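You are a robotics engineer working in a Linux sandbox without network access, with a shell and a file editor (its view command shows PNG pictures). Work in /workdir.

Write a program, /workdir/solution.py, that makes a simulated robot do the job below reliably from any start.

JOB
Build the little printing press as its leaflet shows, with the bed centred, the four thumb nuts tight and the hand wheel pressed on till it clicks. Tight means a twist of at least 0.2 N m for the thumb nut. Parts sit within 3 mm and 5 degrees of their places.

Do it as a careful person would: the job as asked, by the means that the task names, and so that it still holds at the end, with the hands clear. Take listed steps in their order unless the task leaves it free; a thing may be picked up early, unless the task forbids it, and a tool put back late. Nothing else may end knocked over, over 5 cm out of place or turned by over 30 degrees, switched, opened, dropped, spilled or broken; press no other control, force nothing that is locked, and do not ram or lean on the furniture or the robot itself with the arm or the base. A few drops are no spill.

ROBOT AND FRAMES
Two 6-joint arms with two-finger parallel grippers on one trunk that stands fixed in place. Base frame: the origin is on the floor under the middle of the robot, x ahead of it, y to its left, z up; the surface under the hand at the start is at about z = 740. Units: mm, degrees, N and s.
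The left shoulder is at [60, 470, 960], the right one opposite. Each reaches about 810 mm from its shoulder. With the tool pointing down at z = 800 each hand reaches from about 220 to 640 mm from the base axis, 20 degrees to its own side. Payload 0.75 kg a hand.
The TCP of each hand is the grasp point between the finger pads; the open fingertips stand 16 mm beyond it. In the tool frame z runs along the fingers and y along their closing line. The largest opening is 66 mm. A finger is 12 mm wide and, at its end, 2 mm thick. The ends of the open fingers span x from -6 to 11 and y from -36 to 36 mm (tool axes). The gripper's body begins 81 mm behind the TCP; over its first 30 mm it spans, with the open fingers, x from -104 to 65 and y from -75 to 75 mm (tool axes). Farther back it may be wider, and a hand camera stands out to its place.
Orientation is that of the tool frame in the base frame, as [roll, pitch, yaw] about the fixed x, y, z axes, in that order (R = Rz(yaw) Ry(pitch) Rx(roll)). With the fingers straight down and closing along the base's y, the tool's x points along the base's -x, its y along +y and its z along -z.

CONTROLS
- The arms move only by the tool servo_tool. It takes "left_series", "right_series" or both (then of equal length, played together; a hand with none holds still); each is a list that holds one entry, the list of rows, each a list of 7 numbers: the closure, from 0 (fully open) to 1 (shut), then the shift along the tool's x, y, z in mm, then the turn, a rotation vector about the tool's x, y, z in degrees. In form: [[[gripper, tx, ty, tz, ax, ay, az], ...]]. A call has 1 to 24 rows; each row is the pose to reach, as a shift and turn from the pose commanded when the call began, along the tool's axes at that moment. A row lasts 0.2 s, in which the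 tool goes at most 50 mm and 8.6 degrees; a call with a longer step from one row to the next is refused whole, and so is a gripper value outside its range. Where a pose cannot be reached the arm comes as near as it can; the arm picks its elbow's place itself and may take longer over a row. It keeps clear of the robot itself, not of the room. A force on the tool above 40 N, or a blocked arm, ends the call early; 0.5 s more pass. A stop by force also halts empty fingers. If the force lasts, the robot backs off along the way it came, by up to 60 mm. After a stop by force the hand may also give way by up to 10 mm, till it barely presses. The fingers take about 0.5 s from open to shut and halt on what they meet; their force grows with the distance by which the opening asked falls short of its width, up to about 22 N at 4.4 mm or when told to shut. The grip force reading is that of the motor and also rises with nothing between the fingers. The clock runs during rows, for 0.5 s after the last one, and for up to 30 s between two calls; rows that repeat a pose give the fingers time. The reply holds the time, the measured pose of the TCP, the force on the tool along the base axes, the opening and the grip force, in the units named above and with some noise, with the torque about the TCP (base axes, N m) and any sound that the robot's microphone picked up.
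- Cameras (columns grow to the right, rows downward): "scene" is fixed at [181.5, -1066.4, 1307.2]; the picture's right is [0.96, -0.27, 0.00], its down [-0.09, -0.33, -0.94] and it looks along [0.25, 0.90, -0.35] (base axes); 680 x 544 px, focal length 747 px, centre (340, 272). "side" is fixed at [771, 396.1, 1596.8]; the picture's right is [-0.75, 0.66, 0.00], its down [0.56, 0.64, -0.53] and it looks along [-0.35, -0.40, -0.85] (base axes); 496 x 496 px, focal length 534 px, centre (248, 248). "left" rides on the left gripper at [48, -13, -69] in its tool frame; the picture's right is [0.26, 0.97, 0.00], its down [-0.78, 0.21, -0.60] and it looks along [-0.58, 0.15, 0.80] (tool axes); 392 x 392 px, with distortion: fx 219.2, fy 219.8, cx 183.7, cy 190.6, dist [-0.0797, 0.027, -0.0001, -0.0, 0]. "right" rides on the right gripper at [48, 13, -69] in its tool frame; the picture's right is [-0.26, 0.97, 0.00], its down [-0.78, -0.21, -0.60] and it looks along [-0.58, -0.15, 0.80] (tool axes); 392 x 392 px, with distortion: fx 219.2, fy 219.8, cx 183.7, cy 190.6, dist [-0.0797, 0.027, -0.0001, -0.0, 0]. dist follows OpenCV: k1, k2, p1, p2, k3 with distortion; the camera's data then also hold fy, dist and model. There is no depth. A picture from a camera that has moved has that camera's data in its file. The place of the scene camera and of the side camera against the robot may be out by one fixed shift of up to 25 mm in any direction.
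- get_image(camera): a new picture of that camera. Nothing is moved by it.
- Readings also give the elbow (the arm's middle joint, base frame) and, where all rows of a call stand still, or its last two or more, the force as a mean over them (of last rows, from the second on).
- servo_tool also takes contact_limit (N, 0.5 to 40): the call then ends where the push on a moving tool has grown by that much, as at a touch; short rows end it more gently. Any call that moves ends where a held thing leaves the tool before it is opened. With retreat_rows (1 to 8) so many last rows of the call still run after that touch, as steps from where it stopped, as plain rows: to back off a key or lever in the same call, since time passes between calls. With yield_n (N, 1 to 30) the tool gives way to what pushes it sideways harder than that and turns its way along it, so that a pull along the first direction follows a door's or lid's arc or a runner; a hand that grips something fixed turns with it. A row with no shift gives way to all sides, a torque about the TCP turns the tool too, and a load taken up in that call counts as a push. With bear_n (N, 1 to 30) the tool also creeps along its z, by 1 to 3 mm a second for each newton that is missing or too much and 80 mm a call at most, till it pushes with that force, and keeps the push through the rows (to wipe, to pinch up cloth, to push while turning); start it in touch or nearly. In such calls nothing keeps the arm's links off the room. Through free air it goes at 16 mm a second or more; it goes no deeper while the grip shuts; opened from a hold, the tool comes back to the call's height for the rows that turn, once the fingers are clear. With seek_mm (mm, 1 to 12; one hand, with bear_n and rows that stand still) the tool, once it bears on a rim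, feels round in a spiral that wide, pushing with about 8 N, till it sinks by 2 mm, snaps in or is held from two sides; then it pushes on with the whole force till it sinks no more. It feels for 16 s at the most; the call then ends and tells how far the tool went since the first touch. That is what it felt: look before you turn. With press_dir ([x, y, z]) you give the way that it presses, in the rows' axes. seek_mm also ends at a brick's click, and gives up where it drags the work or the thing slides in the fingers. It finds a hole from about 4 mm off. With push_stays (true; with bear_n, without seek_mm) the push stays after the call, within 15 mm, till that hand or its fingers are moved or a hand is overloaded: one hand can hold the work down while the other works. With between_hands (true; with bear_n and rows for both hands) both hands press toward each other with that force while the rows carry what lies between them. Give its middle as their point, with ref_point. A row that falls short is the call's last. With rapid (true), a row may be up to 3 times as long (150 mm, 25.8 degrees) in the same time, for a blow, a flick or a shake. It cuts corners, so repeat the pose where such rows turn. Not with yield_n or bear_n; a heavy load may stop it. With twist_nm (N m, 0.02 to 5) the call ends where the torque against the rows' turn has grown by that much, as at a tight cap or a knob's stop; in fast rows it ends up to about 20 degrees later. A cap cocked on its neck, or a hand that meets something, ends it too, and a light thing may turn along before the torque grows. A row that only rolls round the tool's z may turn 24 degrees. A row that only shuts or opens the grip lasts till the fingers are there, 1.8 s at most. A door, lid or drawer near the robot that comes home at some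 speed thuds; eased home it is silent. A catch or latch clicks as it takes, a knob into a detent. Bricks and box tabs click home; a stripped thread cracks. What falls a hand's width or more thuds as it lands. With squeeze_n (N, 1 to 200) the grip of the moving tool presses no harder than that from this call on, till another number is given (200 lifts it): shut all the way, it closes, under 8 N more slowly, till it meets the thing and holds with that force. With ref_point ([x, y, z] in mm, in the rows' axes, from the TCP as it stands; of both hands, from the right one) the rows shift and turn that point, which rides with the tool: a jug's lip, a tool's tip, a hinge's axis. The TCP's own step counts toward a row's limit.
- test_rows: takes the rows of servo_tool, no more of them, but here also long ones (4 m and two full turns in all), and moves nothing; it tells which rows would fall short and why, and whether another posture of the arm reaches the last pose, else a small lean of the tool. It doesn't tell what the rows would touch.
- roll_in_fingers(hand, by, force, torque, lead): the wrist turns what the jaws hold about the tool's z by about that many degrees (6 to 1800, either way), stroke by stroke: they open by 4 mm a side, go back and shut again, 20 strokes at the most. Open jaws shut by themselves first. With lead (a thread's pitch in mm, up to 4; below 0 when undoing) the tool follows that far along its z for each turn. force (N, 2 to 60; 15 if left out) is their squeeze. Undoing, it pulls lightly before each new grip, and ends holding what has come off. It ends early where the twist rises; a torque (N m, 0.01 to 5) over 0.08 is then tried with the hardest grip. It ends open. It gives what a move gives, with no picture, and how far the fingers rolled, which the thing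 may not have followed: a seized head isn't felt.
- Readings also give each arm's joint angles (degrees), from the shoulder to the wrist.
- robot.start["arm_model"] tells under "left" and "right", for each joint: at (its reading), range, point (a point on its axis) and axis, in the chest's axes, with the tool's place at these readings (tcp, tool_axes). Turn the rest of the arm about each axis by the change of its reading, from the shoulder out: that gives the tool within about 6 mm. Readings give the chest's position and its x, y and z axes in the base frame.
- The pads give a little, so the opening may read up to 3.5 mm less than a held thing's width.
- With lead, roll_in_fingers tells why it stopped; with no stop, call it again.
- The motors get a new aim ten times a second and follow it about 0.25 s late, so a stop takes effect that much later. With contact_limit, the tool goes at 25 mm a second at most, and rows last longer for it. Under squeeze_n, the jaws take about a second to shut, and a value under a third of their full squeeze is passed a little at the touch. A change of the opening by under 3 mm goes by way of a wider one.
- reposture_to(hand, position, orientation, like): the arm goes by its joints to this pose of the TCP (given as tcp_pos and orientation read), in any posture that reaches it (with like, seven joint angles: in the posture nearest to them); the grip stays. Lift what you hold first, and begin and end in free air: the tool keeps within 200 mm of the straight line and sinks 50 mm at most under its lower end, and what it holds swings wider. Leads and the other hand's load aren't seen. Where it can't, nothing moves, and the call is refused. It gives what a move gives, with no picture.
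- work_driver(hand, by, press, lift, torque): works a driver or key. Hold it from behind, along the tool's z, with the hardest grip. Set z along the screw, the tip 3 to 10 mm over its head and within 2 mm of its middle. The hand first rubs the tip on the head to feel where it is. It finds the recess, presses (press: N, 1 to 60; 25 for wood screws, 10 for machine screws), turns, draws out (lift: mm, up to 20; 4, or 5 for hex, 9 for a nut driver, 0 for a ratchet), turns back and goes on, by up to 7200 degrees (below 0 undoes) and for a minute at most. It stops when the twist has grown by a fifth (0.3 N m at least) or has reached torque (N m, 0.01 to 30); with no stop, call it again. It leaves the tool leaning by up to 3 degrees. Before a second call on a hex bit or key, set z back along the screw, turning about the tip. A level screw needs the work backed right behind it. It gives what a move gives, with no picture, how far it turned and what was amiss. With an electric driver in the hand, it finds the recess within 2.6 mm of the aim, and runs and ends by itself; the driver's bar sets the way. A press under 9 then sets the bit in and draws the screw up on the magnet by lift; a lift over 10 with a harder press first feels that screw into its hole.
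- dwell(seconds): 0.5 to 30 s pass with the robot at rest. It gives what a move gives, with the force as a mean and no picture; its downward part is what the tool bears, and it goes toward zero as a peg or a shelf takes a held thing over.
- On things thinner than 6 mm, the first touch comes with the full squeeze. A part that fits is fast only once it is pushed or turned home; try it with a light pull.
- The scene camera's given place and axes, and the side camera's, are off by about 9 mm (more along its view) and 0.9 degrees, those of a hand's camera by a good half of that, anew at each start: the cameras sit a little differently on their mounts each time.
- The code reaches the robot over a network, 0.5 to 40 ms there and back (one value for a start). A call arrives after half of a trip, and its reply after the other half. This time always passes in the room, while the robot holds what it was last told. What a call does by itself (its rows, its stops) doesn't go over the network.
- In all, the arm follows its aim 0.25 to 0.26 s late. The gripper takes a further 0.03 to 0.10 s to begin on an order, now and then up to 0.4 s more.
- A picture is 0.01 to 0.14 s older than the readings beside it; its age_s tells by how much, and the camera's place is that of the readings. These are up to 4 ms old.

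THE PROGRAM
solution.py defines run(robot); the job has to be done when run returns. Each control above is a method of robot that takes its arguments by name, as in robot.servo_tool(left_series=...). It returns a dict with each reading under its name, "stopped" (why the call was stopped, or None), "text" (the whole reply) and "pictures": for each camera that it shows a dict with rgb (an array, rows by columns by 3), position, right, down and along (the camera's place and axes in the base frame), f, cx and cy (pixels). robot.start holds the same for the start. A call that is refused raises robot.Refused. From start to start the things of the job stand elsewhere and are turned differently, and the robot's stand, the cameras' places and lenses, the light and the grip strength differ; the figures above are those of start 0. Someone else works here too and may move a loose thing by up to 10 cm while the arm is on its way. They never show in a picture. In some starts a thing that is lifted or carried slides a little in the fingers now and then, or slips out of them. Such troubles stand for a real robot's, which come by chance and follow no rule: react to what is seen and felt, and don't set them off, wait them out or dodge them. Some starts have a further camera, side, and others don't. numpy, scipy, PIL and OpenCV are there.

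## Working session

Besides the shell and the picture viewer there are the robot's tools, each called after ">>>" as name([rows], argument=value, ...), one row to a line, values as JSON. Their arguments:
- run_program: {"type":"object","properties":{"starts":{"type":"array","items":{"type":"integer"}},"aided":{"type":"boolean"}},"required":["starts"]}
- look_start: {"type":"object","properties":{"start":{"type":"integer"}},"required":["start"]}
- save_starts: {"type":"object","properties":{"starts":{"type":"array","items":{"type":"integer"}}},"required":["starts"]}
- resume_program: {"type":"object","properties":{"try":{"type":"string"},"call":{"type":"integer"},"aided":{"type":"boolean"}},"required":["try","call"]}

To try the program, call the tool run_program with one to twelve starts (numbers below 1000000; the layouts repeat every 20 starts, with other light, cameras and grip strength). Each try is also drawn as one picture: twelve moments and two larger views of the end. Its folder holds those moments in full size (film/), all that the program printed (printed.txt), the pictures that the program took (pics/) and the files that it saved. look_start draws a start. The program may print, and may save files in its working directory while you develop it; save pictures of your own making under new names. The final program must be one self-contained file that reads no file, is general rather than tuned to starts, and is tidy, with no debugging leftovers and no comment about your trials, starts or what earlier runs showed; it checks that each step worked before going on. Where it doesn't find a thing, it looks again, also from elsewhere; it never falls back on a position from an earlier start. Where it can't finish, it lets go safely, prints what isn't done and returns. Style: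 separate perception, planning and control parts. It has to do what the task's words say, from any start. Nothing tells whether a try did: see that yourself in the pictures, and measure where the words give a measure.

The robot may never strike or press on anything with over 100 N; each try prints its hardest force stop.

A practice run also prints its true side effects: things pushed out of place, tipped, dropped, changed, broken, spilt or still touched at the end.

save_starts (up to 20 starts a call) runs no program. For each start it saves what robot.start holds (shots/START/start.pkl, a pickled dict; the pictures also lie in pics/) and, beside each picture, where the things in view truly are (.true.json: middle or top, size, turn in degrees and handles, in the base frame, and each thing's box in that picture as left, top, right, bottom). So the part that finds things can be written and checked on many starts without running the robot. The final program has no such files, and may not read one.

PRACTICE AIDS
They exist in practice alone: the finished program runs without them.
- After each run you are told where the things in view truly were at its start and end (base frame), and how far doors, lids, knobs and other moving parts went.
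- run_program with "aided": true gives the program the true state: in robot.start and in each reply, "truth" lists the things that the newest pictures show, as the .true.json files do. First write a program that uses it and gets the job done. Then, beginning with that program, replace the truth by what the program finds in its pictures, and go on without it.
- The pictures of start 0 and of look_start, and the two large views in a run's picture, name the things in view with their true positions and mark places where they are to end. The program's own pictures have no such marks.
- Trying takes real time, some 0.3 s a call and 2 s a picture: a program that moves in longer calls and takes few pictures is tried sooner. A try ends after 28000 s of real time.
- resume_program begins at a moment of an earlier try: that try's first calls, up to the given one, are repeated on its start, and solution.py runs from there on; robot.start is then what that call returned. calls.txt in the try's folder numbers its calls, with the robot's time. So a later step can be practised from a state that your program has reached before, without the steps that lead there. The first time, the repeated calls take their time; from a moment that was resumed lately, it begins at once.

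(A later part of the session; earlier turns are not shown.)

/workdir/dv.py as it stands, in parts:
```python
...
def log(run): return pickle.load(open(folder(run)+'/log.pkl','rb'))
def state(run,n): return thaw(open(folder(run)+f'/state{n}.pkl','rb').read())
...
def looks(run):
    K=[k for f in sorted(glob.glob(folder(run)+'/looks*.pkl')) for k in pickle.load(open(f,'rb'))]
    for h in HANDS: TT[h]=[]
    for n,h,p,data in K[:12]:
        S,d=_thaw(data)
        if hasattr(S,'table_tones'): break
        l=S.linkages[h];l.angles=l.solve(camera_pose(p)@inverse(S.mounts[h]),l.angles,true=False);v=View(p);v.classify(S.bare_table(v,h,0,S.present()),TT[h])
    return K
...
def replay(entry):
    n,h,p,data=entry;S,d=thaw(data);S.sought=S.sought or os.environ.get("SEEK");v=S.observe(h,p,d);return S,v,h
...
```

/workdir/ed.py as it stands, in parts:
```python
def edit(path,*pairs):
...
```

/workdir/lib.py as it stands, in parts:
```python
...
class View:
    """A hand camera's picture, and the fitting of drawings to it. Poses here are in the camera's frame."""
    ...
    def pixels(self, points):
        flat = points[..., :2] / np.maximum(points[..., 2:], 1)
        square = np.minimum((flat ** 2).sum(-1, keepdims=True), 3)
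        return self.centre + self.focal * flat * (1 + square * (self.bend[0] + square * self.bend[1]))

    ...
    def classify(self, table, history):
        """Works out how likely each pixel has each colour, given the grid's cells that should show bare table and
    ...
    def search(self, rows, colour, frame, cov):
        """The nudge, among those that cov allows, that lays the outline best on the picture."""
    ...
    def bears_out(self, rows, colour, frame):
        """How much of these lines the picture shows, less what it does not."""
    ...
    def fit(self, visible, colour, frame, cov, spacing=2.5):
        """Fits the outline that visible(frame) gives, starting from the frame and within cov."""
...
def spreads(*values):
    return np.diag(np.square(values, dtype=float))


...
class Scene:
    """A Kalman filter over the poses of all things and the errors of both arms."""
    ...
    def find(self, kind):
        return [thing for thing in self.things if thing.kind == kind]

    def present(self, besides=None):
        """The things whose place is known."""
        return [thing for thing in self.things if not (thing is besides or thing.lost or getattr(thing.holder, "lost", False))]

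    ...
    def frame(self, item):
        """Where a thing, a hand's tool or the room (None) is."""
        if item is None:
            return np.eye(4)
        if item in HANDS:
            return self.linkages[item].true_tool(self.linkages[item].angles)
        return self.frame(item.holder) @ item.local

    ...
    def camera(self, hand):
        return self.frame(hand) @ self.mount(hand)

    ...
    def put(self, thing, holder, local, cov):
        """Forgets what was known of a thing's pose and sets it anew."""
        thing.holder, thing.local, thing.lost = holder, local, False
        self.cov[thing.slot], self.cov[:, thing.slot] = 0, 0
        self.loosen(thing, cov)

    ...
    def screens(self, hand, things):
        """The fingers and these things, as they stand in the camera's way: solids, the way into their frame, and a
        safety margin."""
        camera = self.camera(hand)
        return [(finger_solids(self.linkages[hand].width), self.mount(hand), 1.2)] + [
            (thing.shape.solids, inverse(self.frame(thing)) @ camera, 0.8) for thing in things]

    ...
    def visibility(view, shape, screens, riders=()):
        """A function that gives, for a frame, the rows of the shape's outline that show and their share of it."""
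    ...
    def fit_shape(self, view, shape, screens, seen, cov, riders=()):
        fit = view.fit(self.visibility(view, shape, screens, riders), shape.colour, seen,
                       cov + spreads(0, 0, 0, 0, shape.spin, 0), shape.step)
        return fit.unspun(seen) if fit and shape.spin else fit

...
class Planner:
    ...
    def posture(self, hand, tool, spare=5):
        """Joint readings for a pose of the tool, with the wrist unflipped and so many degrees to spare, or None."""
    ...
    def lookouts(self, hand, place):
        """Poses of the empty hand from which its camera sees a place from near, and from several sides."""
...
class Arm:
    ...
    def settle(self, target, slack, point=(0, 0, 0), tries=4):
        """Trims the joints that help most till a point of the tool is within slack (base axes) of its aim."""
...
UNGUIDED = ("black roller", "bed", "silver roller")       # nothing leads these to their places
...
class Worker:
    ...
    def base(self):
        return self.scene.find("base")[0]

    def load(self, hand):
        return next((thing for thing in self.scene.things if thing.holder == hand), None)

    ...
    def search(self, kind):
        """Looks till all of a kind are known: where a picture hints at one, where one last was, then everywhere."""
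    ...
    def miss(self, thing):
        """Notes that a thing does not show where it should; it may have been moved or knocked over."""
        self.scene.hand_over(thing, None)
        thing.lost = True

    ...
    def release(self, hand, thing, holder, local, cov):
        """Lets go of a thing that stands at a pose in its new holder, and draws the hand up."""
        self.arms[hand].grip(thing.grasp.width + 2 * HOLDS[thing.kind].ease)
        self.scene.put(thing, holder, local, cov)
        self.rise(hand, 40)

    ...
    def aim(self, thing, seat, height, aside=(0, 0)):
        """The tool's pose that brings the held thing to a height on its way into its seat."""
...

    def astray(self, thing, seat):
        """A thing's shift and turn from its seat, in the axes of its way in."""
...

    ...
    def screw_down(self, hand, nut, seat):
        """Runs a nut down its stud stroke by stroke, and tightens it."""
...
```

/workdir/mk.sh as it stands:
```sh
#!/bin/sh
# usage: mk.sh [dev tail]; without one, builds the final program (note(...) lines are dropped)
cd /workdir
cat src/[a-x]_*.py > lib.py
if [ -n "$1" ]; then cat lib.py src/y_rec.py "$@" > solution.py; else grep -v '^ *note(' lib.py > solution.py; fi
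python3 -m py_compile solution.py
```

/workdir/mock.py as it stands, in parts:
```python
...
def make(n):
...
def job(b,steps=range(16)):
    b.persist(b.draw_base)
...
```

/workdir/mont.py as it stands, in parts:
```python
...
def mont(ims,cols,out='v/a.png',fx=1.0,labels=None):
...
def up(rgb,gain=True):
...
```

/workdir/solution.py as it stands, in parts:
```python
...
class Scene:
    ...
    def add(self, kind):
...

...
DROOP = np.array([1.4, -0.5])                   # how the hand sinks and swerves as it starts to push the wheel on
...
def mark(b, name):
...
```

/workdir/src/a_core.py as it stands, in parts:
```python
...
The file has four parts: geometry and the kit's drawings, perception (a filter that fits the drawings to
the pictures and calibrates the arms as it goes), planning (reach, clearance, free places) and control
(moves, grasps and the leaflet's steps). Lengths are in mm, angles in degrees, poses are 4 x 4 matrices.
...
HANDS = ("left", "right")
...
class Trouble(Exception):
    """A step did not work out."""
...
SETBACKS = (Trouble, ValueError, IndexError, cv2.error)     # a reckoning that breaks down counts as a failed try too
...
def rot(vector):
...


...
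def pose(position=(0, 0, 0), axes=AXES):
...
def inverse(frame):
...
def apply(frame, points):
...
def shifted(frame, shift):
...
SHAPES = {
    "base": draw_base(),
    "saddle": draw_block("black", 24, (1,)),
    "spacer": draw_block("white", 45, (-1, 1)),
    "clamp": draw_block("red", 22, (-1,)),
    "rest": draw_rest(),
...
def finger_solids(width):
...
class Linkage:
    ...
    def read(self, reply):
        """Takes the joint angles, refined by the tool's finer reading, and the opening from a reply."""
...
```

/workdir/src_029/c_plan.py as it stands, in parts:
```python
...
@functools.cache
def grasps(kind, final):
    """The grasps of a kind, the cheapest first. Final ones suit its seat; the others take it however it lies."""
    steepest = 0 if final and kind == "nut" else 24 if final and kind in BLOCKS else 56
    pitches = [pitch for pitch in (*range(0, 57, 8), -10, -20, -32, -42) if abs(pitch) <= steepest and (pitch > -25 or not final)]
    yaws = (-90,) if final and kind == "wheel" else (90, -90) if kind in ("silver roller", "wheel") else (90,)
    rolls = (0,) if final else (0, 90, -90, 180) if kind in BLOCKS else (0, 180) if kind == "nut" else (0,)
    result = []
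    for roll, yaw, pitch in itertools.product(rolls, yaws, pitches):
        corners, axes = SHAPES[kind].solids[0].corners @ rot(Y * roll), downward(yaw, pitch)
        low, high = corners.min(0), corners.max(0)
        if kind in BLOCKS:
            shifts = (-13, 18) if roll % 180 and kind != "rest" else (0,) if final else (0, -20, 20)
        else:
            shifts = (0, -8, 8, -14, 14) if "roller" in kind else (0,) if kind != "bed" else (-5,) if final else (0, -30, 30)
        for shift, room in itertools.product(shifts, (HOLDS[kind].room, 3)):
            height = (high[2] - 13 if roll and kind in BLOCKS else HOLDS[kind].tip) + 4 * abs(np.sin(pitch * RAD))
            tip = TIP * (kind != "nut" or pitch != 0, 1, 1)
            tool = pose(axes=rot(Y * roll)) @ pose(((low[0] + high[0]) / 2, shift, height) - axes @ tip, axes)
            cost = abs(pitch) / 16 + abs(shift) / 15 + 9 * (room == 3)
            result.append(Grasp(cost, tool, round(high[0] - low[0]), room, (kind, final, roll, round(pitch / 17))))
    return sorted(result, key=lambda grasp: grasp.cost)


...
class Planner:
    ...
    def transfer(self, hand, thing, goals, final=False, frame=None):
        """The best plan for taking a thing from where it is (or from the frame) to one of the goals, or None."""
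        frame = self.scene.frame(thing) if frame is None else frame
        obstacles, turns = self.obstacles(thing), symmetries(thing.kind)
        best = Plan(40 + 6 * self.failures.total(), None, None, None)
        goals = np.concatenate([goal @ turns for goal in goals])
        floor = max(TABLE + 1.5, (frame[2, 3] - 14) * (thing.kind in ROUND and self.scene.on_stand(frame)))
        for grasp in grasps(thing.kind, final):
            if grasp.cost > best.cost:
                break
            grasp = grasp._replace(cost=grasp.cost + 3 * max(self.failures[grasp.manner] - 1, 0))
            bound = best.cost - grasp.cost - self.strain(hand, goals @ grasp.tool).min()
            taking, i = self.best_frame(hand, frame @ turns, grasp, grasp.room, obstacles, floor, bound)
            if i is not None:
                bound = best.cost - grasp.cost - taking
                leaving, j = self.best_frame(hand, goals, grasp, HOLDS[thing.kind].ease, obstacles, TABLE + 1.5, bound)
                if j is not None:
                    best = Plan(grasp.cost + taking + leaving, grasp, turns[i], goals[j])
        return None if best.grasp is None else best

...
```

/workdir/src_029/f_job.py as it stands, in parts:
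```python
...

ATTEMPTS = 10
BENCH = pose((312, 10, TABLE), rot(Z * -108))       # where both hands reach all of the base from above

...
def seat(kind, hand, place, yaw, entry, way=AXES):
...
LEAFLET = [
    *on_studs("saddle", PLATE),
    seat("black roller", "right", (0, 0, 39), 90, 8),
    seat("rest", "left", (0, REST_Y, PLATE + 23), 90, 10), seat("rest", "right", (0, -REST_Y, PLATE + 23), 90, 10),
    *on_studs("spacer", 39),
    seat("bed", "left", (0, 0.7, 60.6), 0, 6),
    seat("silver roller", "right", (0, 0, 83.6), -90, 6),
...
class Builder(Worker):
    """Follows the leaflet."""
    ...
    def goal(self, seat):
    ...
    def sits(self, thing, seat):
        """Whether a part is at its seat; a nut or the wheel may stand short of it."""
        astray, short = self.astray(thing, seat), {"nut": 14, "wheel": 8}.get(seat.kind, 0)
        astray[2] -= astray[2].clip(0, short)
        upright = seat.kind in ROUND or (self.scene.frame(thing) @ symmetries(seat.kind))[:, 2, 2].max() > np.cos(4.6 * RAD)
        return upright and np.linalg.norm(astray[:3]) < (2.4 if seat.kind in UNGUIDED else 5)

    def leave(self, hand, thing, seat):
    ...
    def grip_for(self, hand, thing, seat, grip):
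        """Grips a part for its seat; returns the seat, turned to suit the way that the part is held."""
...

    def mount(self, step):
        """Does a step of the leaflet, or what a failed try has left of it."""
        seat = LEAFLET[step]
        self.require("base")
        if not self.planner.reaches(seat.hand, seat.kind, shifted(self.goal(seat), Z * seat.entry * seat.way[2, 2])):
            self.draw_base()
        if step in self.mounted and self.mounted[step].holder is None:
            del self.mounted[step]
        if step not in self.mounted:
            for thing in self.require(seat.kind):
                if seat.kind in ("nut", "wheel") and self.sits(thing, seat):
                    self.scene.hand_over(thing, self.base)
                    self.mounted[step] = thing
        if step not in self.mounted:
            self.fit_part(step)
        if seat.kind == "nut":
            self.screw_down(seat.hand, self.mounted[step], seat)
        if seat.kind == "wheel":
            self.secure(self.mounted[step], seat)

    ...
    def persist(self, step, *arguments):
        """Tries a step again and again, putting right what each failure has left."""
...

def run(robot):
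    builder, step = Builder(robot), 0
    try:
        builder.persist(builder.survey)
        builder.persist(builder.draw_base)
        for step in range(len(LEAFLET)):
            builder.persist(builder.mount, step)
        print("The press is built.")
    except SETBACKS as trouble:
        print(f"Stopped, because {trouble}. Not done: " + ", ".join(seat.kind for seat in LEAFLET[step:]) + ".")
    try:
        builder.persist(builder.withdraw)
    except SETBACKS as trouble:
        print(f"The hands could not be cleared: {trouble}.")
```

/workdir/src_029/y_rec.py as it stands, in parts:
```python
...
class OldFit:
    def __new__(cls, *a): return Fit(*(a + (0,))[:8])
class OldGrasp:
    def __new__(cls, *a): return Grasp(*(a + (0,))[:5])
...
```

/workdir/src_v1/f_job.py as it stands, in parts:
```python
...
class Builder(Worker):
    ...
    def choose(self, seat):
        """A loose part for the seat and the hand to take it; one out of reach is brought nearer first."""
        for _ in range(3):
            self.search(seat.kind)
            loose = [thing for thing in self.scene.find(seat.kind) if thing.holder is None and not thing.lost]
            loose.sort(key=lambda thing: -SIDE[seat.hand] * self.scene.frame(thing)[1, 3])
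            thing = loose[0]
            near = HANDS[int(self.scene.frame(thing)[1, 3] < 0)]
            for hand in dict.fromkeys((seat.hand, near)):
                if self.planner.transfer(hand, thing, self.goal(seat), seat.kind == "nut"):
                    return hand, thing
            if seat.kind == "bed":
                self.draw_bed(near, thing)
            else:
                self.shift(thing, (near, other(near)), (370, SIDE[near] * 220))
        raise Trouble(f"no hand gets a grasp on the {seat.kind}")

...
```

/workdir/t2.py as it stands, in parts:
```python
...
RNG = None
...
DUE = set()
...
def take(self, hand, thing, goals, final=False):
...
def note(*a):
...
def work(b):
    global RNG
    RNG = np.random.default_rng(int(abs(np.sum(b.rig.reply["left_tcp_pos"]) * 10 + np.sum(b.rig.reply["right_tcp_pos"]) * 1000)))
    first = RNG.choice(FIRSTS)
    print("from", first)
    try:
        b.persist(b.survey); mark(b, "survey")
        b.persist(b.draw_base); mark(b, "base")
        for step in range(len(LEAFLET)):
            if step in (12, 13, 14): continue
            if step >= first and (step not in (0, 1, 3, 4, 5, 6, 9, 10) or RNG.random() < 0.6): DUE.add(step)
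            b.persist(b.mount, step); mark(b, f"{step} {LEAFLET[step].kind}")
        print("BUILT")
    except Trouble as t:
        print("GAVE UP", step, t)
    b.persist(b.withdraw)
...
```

View /workdir/v/a.png

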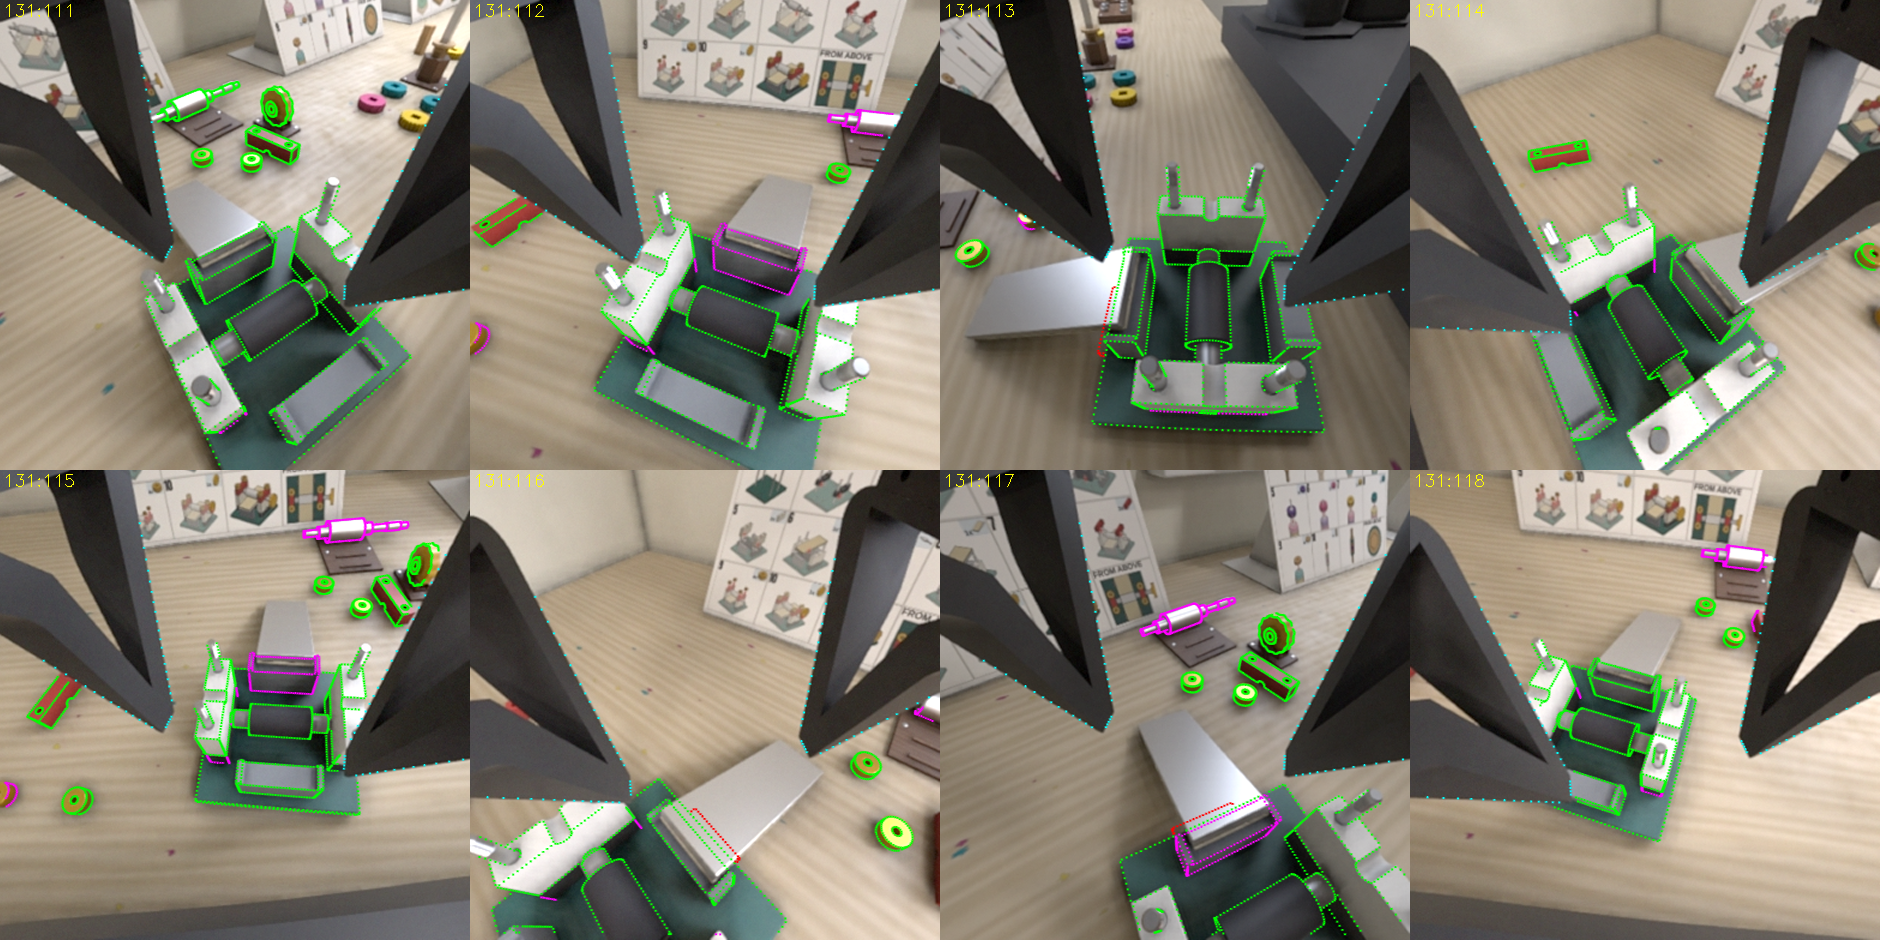

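```bash
cd /workdir && grep -E "== (7|15)" runs/028_start11[456]/notes.txt; cat > z4.py <<'E'
from dv import *
import re
ims=[];lab=[]
for s in (114,115,116):
  for st in (7,15):
    n=re.search(f'== {st} \\D+call (\\d+)',open(f'runs/028_start{s}/notes.txt').read()).group(1)
    b=state(f'028_start{s}',n);S=b.scene;bed=S.find('bed')[0];st0=log(f'028_start{s}')[0][2];o=[]
    for h in HANDS:
        v=View(st0['pictures'][h])
        for tool in list(b.planner.lookouts(h,S.frame(b.base)[:3,3])):
            l=S.linkages[h];l.angles=b.planner.posture(h,tool);l.width=66;v.up=S.camera(h)[2,:3]
            rows,_=S.visibility(v,bed.shape,S.screens(h,S.present(bed)))(inverse(S.camera(h))@S.frame(bed))
            o.append((h[0],round(tool[2,3]),[int(((rows[:,1]*sg*bed.local[1,1]>79.9)&(rows[:,2]>0)).sum()) for sg in(-1,1)]))
    print(s,st,o)
E
timeout 300 python3 z4.py; cat mock.py
```

```text
runs/028_start114/notes.txt:== 7 bed call 421 clock 562.7 real 751
runs/028_start114/notes.txt:== 15 wheel call 933 clock 1283.0 real 2192
runs/028_start115/notes.txt:== 7 bed call 446 clock 602.4 real 831
runs/028_start115/notes.txt:== 15 wheel call 921 clock 1298.4 real 2096
runs/028_start116/notes.txt:== 7 bed call 317 clock 426.4 real 594
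runs/028_start116/notes.txt:== 15 wheel call 856 clock 1187.2 real 2123
114 7 [('l', 891, [20, 20]), ('l', 903, [19, 19]), ('l', 903, [8, 16]), ('r', 903, [20, 11]), ('r', 903, [7, 20]), ('r', 903, [19, 19])]
114 15 [('l', 903, [20, 20]), ('l', 903, [19, 19]), ('l', 903, [8, 16]), ('r', 903, [20, 11]), ('r', 903, [6, 20]), ('r', 903, [19, 19])]
115 7 [('l', 903, [20, 20]), ('l', 903, [19, 19]), ('l', 903, [8, 17]), ('r', 903, [20, 14]), ('r', 903, [6, 20]), ('r', 903, [19, 19])]
115 15 [('l', 903, [20, 20]), ('l', 903, [19, 19]), ('l', 903, [8, 17]), ('r', 903, [20, 15]), ('r', 903, [5, 20]), ('r', 903, [19, 19])]
116 7 [('l', 891, [20, 17]), ('l', 903, [19, 19]), ('l', 903, [10, 19]), ('r', 903, [20, 10]), ('r', 903, [8, 20]), ('r', 903, [19, 19])]
116 15 [('l', 903, [20, 18]), ('l', 903, [19, 19]), ('l', 903, [10, 19]), ('r', 903, [20, 10]), ('r', 903, [8, 20]), ('r', 903, [19, 19])]
"""mock.py START [tip...]: runs the job's planning and control on believed truth, with a perfect arm"""
from dv import *
import traceback
QUIET=True
def note(*a):
    if not QUIET or a[0] in('TROUBLE','DROPPED'): print(*a)
    elif a[0]=='pick': print(a[1][0]+':'+str(a[2])+(f'/{a[5]}' if a[5] else '')+(f'w{a[6]}' if a[2].kind in BLOCKS and a[6]!=20 else ''),end=' ',flush=True)
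import dv;dv.note=note
GOOD=Fit(np.eye(4),None,None,1,1,1,1000,1)
def make(n):
    start=pickle.load(open(f'shots/{n}/start.pkl','rb'))
    class R: pass
    R.start=start;R.Refused=type('Refused',(Exception,),{})
    b=Builder(R);S=b.scene
    T={}
    for f in glob.glob(f'shots/{n}/**/*.true.json',recursive=True):
        d=json.load(open(f));d=d if isinstance(d,list) else d['things']
        for t in d:
            if 'centre' in t: T[t['name'],tuple(np.round(t['centre']))]=t
    for k,F in truths(T.values())+[('wheel',pose((552,-230,773),rot(Z*180)))]:
        if k in ROUND: S.stands.append(F[:3,3])
        if k=='base' and abs(wrapped(heading(F[:3,0])+90))>45: F=F@pose(axes=rot(Z*180))
        S.put(S.add(k),None,F,np.eye(6))
    b.clock=0;b.last=None;b.warn=set()
    tr=b.planner.transfer
    def transfer(*a,**k):
        p=tr(*a,**k)
        if p: b.last=p
        return p
    b.planner.transfer=transfer
    def send(moves,**o):
        stopped=None
        for arm,(rows,cmd) in moves.items():
            O=arm.linkage.links(arm.command)[0];prev=np.zeros(6)
            for r in rows:
                r=np.array(r[1:]);d=offset(nudged(np.eye(4),prev),nudged(np.eye(4),r));prev=r
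                assert np.linalg.norm(d[:3])<=50 and (np.linalg.norm(d[3:])<=8.6 or np.abs(d[:5]).max()<1e-6 and abs(d[5])<=24),d
            assert len(rows)<=24
            w=OPENING*(1-arm.closure)
            if arm.closure==1:
                tip=apply(arm.tool,TIP);L=b.load(arm.hand)
                near=min(S.things,key=lambda t:t.shape.body.distance(apply(inverse(S.frame(t)),tip[None]))-3*(t.kind=='nut'))
                w=L.grasp.width if L else 8 if near.kind=='base' else 26 if near.kind=='nut' else b.last.grasp.width
                if 'twist_nm' in o and near.local[2,3]<115: stopped='torque'
            arm.linkage.width=w
            q0=arm.angles;arm.command=cmd;arm.linkage.angles=cmd-arm.SAG-arm.sense*arm.PLAY if np.abs(cmd-arm.SAG-arm.sense*arm.PLAY-q0).max()>0.01 else q0
            if sys._getframe(2).f_code.co_name=='press_on': arm.linkage.angles=q0;b.rig.snapped=True
            lim=arm.linkage.limits
            assert (arm.angles>lim[:,0]).all() and (arm.angles<lim[:,1]).all(),arm.angles
            tip=apply(arm.tool,TIP)
            for t in S.things:
                if t.kind=='base' and any(f.name in('draw_base','release') for f in traceback.extract_stack()): continue
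                if t.holder in HANDS or t.shape.body.distance(apply(inverse(S.frame(t)),tip[None]))<3: continue
                F=S.frame(t);g,low=b.planner.gap(b.planner.gripper(arm.hand,w),arm.tool,[(t.shape.body,inverse(F),apply(F,t.shape.skeleton))])
                who=[f.name for f in traceback.extract_stack()[-6:-1]]
                if (g<1.5 or low<TABLE) and (t,who[0]) not in b.warn: b.warn.add((t,who[0]));print('   NEAR',arm.hand,t,round(g,1),round(low,1),who)
        b.clock+=0.5+0.2*len(rows)
        b.rig.reply={'clock':round(b.clock),'heard':'click','left_force':0,'right_force':0,'left_moment':[0,0,.45],'right_moment':[0,0,.45]}
        return stopped
    b.rig.send=send
    def look(hand,doubted=None):
        b.clock+=1.5
        for t in S.things: t.fit=GOOD;t.lost=False
    b.look=look
    return b
def tip(b,kind,turn,i=0):
    t=b.scene.find(kind)[i];A=t.local[:3,:3]@rot(turn);p=t.local[:2,3]+((-70,0) if kind=='wheel' else 0);t.local=pose((*p,TABLE+resting_height(kind,rot(turn))),A)
def job(b,steps=range(16)):
    b.persist(b.draw_base)
    b.base.local=pose((326,12,TABLE),rot(Z*-98))
    for s in steps: b.persist(b.mount,s)
    b.persist(b.withdraw)
if __name__=='__main__':
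    for n in eval(sys.argv[1]):
        t0=time.time();b=make(n);print('=====',n,b.scene.missing())
        if len(sys.argv)>2: exec(sys.argv[2])
        try: job(b)
        except Trouble as t: print('GAVE UP',t)
        print('clock',round(b.clock),'cpu',round(time.time()-t0))
```

```bash
cd /workdir && cat > e_.py <<'E'
from ed import edit
edit('src/c_plan.py',
('''def grasps(kind, final):
    """The grasps of a kind, the cheapest first. Final ones suit its seat; the others take it however it lies."""
''','''def grasps(kind, final, lifted=True):
    """The grasps of a kind, the cheapest first. Final ones suit its seat; the others take it however it lies.
    A bed that is only slid, not lifted, may be taken by an end."""
'''),
('''        else:
            shifts = (0, -8, 8, -14, 14) if "roller" in kind else (0,) if kind != "bed" else (-5,) if final else (0, -30, 30)
''','''        elif kind == "bed":
            shifts = (-5, -76, 76) if not lifted else (-5,) if final else (0, -30, 30)
        else:
            shifts = (0, -8, 8, -14, 14) if "roller" in kind else (0,)
'''),
("for grasp in grasps(thing.kind, final):","for grasp in grasps(thing.kind, final, thing.holder is None):"))
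edit('src/f_job.py',
('''        return upright and np.linalg.norm(astray[:3]) < (2.4 if seat.kind in UNGUIDED else 5)
''','''        return upright and np.linalg.norm(astray[:3]) < (2.4 if "roller" in seat.kind else 5)
'''),
('''    def mount(self, step):
''','''    def gauge_bed(self, bed, seat):
        """Measures from above how far the bed lies from the middle of the base."""
        for hand in HANDS:
            for lookout in self.planner.lookouts(hand, self.scene.frame(self.base)[:3, 3]):
                self.scene.put(bed, self.base, seat.local, spreads(1.5, 6, 0.4, 0.3, 0.3, 1))
                self.peer(hand, lookout)
                if bed.fit and self.scene.cov[bed.slot[1], bed.slot[1]] < 1:
                    note("gauge", self.astray(bed, seat), np.array(bed.fit[3:6]) * 100, self.scene.cov[bed.slot[1], bed.slot[1]], self.rig.reply["clock"])
                    return np.linalg.norm(self.astray(bed, seat)[:2])
        self.miss(bed)
        raise Trouble("the bed does not show on its rests")

    def centre_bed(self, slack):
        """Slides the bed to the middle if it lies farther from there than the slack."""
        bed, centred = self.scene.find("bed")[0], seat("bed", "left", (0, 0, BED_LEVEL), 0, 0)
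        for limit in np.linspace(slack, 2.8, 5):
            if self.gauge_bed(bed, centred) < limit:
                return
            hand = "left" if self.planner.transfer("left", bed, [self.goal(centred)], True) else "right"
            turned = self.grip_for(hand, bed, centred, self.take)
            try:
                target = self.aim(bed, turned, self.astray(bed, turned)[2])
                self.arms[hand].settle(target, (0.5, 0.5, 1, 0.7, 0.7, 0.7), bed.local[:3, 3])
                note("slid", self.astray(bed, turned))
            finally:
                self.release(hand, bed, self.base, centred.local, np.eye(6))
        raise Trouble("the bed does not get centred")

    def mount(self, step):
'''),
('''        if seat.kind == "nut":
            self.screw_down(''','''        if seat.kind == "bed":
            self.centre_bed(1.6)
        if seat.kind == "nut":
            self.screw_down('''),
('''    seat("bed", "left", (0, 0.7, 60.6), 0, 6),''','''    seat("bed", "left", (0, 0.7, BED_LEVEL), 0, 6),'''),
('''ATTEMPTS = 10
''','''ATTEMPTS = 12
BED_LEVEL = 60.6
'''),
((  "def run(robot):",None),'''def run(robot):
    builder = Builder(robot)
    tasks = [("finding the parts", builder.survey), ("drawing the base near", builder.draw_base),
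             *((seat.kind, builder.mount, step) for step, seat in enumerate(LEAFLET)),
             ("the last check of the bed", builder.centre_bed, 2.7)]
    try:
        while tasks:
            builder.persist(*tasks[0][1:])
            del tasks[0]
        print("The press is built.")
    except SETBACKS as trouble:
        print(f"Stopped, because {trouble}. Not done: " + ", ".join(task[0] for task in tasks) + ".")
    try:
        builder.persist(builder.withdraw)
    except SETBACKS as trouble:
        print(f"The hands could not be cleared: {trouble}.")
'''))
for f in ('t1.py','t2.py'): edit(f,('        print("BUILT")','        b.persist(b.centre_bed, 2.7)\n        print("BUILT")'))
E
python3 e_.py && ./mk.sh t2.py && cat > z4.py <<'E'
from mock import *
import mock
for n in (0,7):
  for dy in (4,-5):
    b=make(n);g=b.gauge_bed;k=[0]
    pe=b.peer
    def peer(h,t):
        pe(h,t)
        if sys._getframe(1).f_code.co_name=='gauge_bed':
            k[0]+=1;bed=b.scene.find('bed')[0];b.scene.put(bed,b.base,shifted(bed.local,(1,dy,0)) if k[0]%2 else bed.local,np.eye(6)*.1)
    b.peer=peer
    job(b);print(b.last.grasp.tool[:3,3]);b.persist(b.centre_bed,2.7);print(b.last.cost,apply(b.last.turn,b.last.grasp.tool[:3,3]));b.persist(b.withdraw);print()
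E
OMP_NUM_THREADS=1 timeout 560 python3 z4.py
```

```text
l:saddle r:saddle l:nut r:nut/20 l:saddle/8 r:saddle r:black roller/18 l:rest r:rest l:spacer r:spacer l:clamp l:nut l:bed l:bed/8 r:silver roller/34 l:clamp r:clamp l:nut l:nut r:nut r:nut/16 r:nut r:wheel [ 0. -3. 12.]
l:bed Traceback (most recent call last):
  File "<string>", line 2258, in centre_bed
  File "<string>", line 1560, in settle
  File "<string>", line 1501, in follow
  File "<string>", line 1423, in play
  File "/workdir/mock.py", line 49, in send
    assert (arm.angles>lim[:,0]).all() and (arm.angles<lim[:,1]).all(),arm.angles
           ^^^^^^^^^^^^^^^^^^^^^^^^^^^^^^^^^^^^^^^^^^^^^^^^^^^^^^^^^^^
AssertionError: [ 66.3 110.9 -61.7  -0.  130.9 -76.5]

During handling of the above exception, another exception occurred:

Traceback (most recent call last):
  File "/workdir/z4.py", line 12, in <module>
    job(b);print(b.last.grasp.tool[:3,3]);b.persist(b.centre_bed,2.7);print(b.last.cost,apply(b.last.turn,b.last.grasp.tool[:3,3]));b.persist(b.withdraw);print()
                                          ~~~~~~~~~^^^^^^^^^^^^^^^^^^
  File "<string>", line 2324, in persist
  File "<string>", line 2261, in centre_bed
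  File "<string>", line 1777, in release
  File "<string>", line 1577, in grip
  File "<string>", line 1423, in play
  File "/workdir/mock.py", line 49, in send
    assert (arm.angles>lim[:,0]).all() and (arm.angles<lim[:,1]).all(),arm.angles
           ^^^^^^^^^^^^^^^^^^^^^^^^^^^^^^^^^^^^^^^^^^^^^^^^^^^^^^^^^^^
AssertionError: [ 66.3 110.9 -61.7  -0.  130.9 -76.5]
```

```bash
cd /workdir && cat > e_.py <<'E'
from ed import edit
edit('src/f_job.py',
(('''            hand = "left" if self.planner.transfer("left", bed''','''            finally:
                self.release(hand, bed'''),'''            goal = self.goal(centred)
            hand = "left" if self.planner.transfer("left", bed, [goal], True) else "right"
            self.take(hand, bed, [goal], True)
            try:
                target = shifted(self.arms[hand].tool, (goal - self.scene.frame(bed))[:3, 3] * (1, 1, 0))
                self.arms[hand].settle(target, (0.5, 0.5, 1, 0.7, 0.7, 0.7), bed.local[:3, 3])
                note("slid", self.astray(bed, centred))
'''))
E
python3 e_.py && sed -n '/def centre_bed/,/def mount/p' src/f_job.py && ./mk.sh t2.py && OMP_NUM_THREADS=1 timeout 560 python3 z4.py
```

```text
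    def centre_bed(self, slack):
        """Slides the bed to the middle if it lies farther from there than the slack."""
        bed, centred = self.scene.find("bed")[0], seat("bed", "left", (0, 0, BED_LEVEL), 0, 0)
        for limit in np.linspace(slack, 2.8, 5):
            if self.gauge_bed(bed, centred) < limit:
                return
            goal = self.goal(centred)
            hand = "left" if self.planner.transfer("left", bed, [goal], True) else "right"
            self.take(hand, bed, [goal], True)
            try:
                target = shifted(self.arms[hand].tool, (goal - self.scene.frame(bed))[:3, 3] * (1, 1, 0))
                self.arms[hand].settle(target, (0.5, 0.5, 1, 0.7, 0.7, 0.7), bed.local[:3, 3])
                note("slid", self.astray(bed, centred))
            finally:
                self.release(hand, bed, self.base, centred.local, np.eye(6))
        raise Trouble("the bed does not get centred")

    def mount(self, step):
l:saddle r:saddle l:nut r:nut/20 l:saddle/8 r:saddle r:black roller/18 l:rest r:rest l:spacer r:spacer l:clamp l:nut l:bed l:bed/8 r:silver roller/34 l:clamp r:clamp l:nut l:nut r:nut r:nut/16 r:nut r:wheel [ 0. -3. 12.]
l:bed 19.996133113343895 [ 0.  79.  13.4]

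l:saddle r:saddle l:nut r:nut/20 l:saddle/8 r:saddle r:black roller/18 l:rest r:rest l:spacer r:spacer l:clamp l:nut l:bed l:bed/8 r:silver roller/34 l:clamp r:clamp l:nut l:nut r:nut r:nut/16 r:nut r:wheel [ 0. -3. 12.]
l:bed/8 15.589773765861736 [  0.  -75.3  14.2]

r:spacer l:saddle r:saddle/16 l:clamp r:clamp r:nut/32 l:saddle r:saddle r:black roller/18 l:rest r:rest l:spacer r:spacer l:bed/24 l:bed/8 r:silver roller/34 l:clamp r:clamp l:nut l:nut r:nut r:nut r:wheel [ 0. -3. 12.]
l:bed 19.986643262200296 [ 0.  79.  13.4]

r:spacer l:saddle r:saddle/16 l:clamp r:clamp r:nut/32 l:saddle r:saddle r:black roller/18 l:rest r:rest l:spacer r:spacer l:bed/24 l:bed/8 r:silver roller/34 l:clamp r:clamp l:nut l:nut r:nut r:nut r:wheel [ 0. -3. 12.]
l:bed/8 15.589215072899133 [  0.  -75.3  14.2]
```

```bash
cd /workdir && cat > z5.py <<'E'
from dv import *
A=pickle.load(open('v/w1.pkl','rb'))+pickle.load(open('v/w2.pkl','rb'))
D=pickle.load(open('v/d.pkl','rb'))
for k,cl,o in D:
    e=sum(s*(w@np.where((np.abs(g)<1.1)&(c>.025),1,-1)) for s,(w,g,c) in zip((1,-1),o))
    if e<1: print(k,cl,round(e),A[k][:4])
K=looks('029_start126')
for i in (98,99,100):
    S,v,h=replay(K[i]);t=S.find('silver roller')[0];print(i,t.faith,t.local[:3,1],t.lost)
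E
OMP_NUM_THREADS=1 timeout 300 python3 z5.py
```

```text
4 nutS 0 ('028_start115/', 39, 'nut', 20)
6 nutS -4 ('028_start115/', 52, 'nut', 20)
7 saddleU -20 ('028_start115/', 53, 'saddle', 0)
18 saddleS -2 ('028_start122/', 22, 'saddle', 0)
19 saddleS -9 ('028_start122/', 23, 'saddle', np.float64(0.17953801012097426))
32 clampS -2 ('028_start122/', 155, 'clamp', 20)
109 nutS -4 ('029_start133/', 122, 'nut', 20)
143 saddleU 0 ('029_start136/', 31, 'saddle', np.float64(10.909084666895334))
155 clampS -21 ('029_start136/', 162, 'clamp', 0)
98 0 [-0.  -1.   0.1] False
99 14.053104 [-0.  -1.   0.1] False
100 15.286666 [-0.  -1.   0.1] False
```

```bash
cd /workdir && cat > z5.py <<'E'
from dv import *
A=pickle.load(open('v/w1.pkl','rb'))+pickle.load(open('v/w2.pkl','rb'))
over=pose(axes=rot(X*180));S=Scene.__new__(Scene);ims=[];lab=[]
for k in (7,143,19,155):
    run,i,kind,faith,F,W,p,mount,width=A[k]
    sh=SHAPES[kind];v=View(p);v.classify(np.ones((98,98),bool),[])
    scr=[(finger_solids(width),mount,1.2)];vis=S.visibility(v,sh,scr)
    for j,G in enumerate((F,F,F@over)):
        f=S.fit_shape(v,sh,scr,G,spreads(1,1,2,1,1,0)) if j else None
        G=f.frame if f else F
        rows,_=vis(G);e=v.bears_out(np.repeat(rows,sh.telltale(*rows[:,:3].T),0),sh.colour,G)
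        c=v.pixels(F[:3,3]);r=48*220/F[2,3];fx=400/int(2*r)
        im=cv2.resize(cv2.getRectSubPix(np.ascontiguousarray(mont.up(v.rgb)[::-1,::-1]),(int(2*r),int(2*r)),tuple(map(float,c))),(400,400))
        for q in v.pixels(apply(G,rows[:,:3])): cv2.circle(im,tuple(((q-c)*fx+199.5).round().astype(int)),1,(0,255,0),-1)
        ims.append(np.ascontiguousarray(im[::-1,::-1]));lab.append(f'{k} {j} {e:.0f}')
mont.mont(ims,3,labels=lab)
E
OMP_NUM_THREADS=1 timeout 300 python3 z5.py
```

```text
(no output)
```

View /workdir/v/a.png

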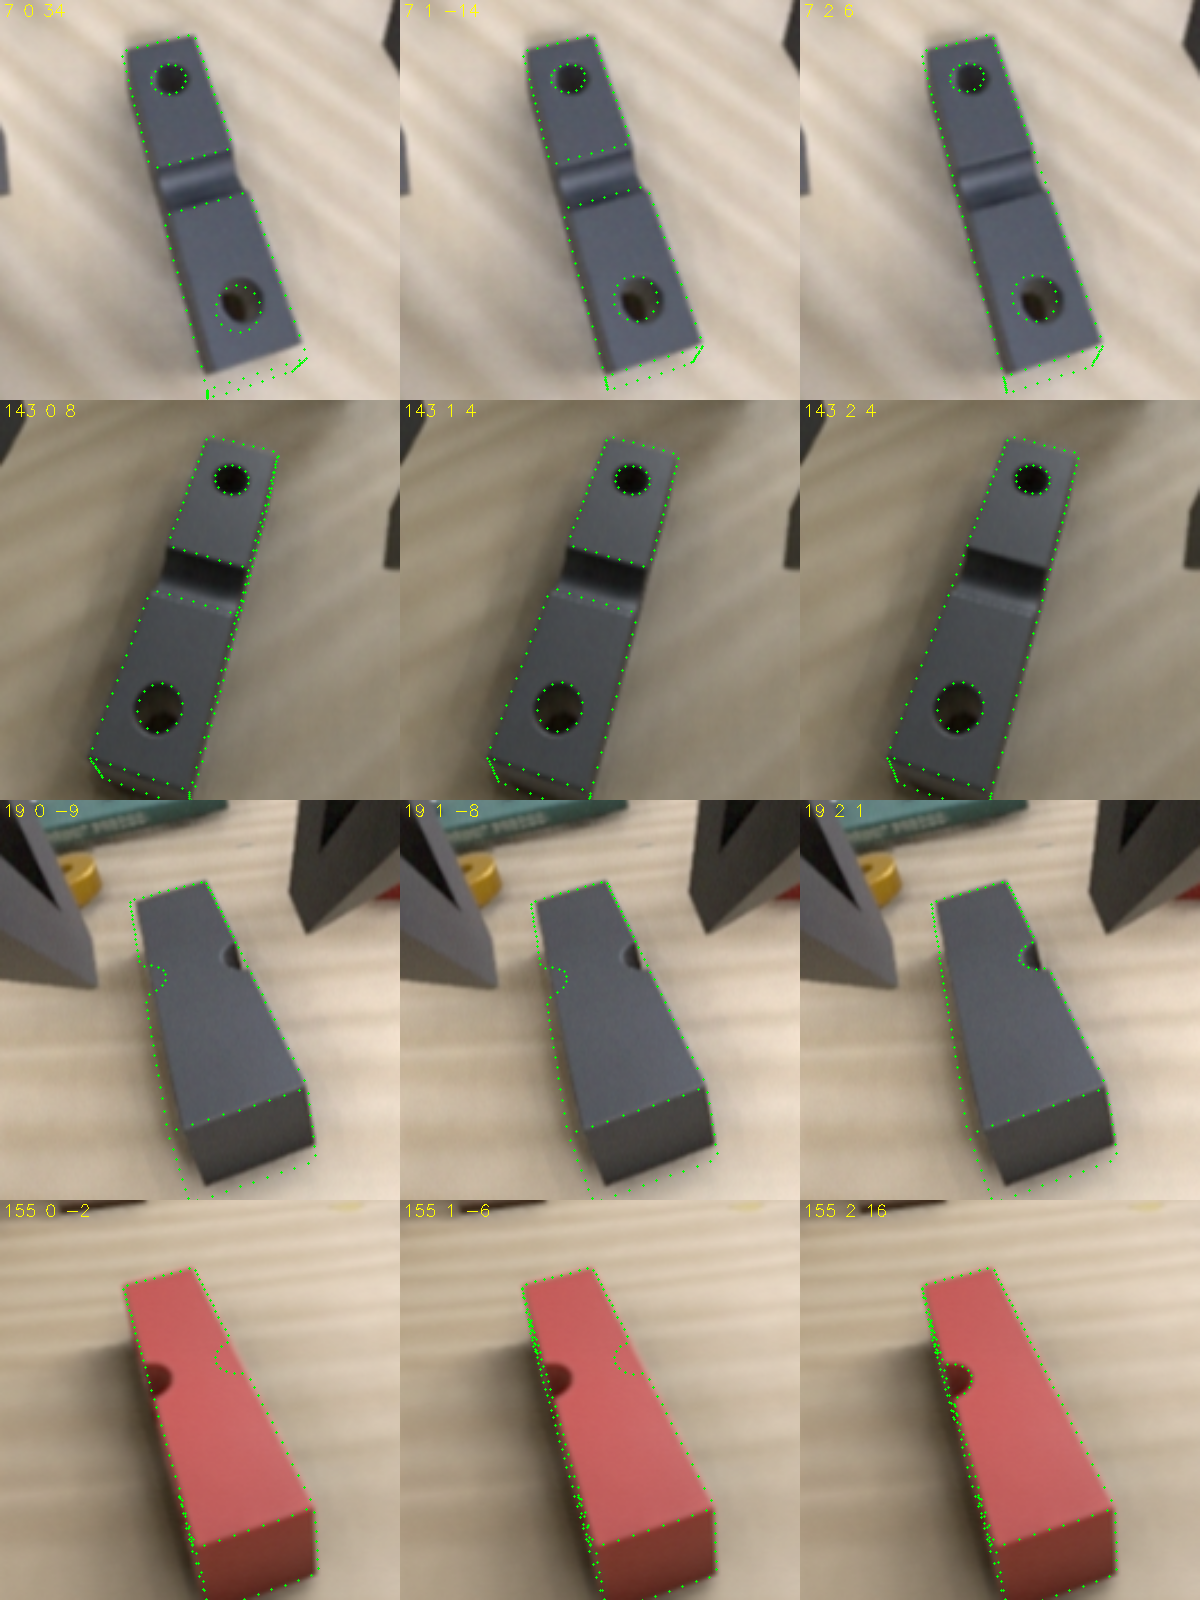

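```bash
cd /workdir && rm -f v/w1.pkl v/w2.pkl && python3 - <<'E'
t=open('t2.py').read()
a=t.index('    first = RNG.choice');b=t.index('        b.persist(b.centre_bed')
t=t[:a]+'''    mode = RNG.choice(("early", "late")); off = RNG.choice((-1, 1)) * RNG.uniform(3.5, 7)
    print(mode, round(off, 1))
    LEAFLET[7] = seat("bed", "left", (0, 0.7 + off, BED_LEVEL), 0, 6)
    try:
        b.persist(b.survey); mark(b, "survey")
        b.persist(b.draw_base); mark(b, "base")
        for step in range(len(LEAFLET)):
            if step in (12, 13, 14): continue
            if step in (8, 15) or RNG.random() < 0.25: DUE.add(step)
            _centre = Builder.centre_bed
            if mode == "late": Builder.centre_bed = lambda self, slack: None
            b.persist(b.mount, step)
            Builder.centre_bed = _centre
            mark(b, f"{step} {LEAFLET[step].kind}")
'''+t[b:]
open('t3.py','w').write(t)
E
./mk.sh t3.py && tail -32 solution.py
rm -rf src_030; cp -r src src_030
```

```text
        note("ARMED", thing, dict(ARMED))
    return goal
Worker.take = take
def note(*a):
    NOTES.append(" ".join(map(str, a)))
    if a[0] == "DROPPED": print("D", a[1], a[2].round().astype(int), end="; ")
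def work(b):
    global RNG
    RNG = np.random.default_rng(int(abs(np.sum(b.rig.reply["left_tcp_pos"]) * 10 + np.sum(b.rig.reply["right_tcp_pos"]) * 1000)))
    mode = RNG.choice(("early", "late")); off = RNG.choice((-1, 1)) * RNG.uniform(3.5, 7)
    print(mode, round(off, 1))
    LEAFLET[7] = seat("bed", "left", (0, 0.7 + off, BED_LEVEL), 0, 6)
    try:
        b.persist(b.survey); mark(b, "survey")
        b.persist(b.draw_base); mark(b, "base")
        for step in range(len(LEAFLET)):
            if step in (12, 13, 14): continue
            if step in (8, 15) or RNG.random() < 0.25: DUE.add(step)
            _centre = Builder.centre_bed
            if mode == "late": Builder.centre_bed = lambda self, slack: None
            b.persist(b.mount, step)
            Builder.centre_bed = _centre
            mark(b, f"{step} {LEAFLET[step].kind}")
        b.persist(b.centre_bed, 2.7)
        print("BUILT")
    except Trouble as t:
        print("GAVE UP", step, t)
    b.persist(b.withdraw)
FIRSTS = (0, 0, 0, 3, 3, 5, 5, 7, 9, 9)
CAP = 2300
def run(robot):
    session(robot, work)
```

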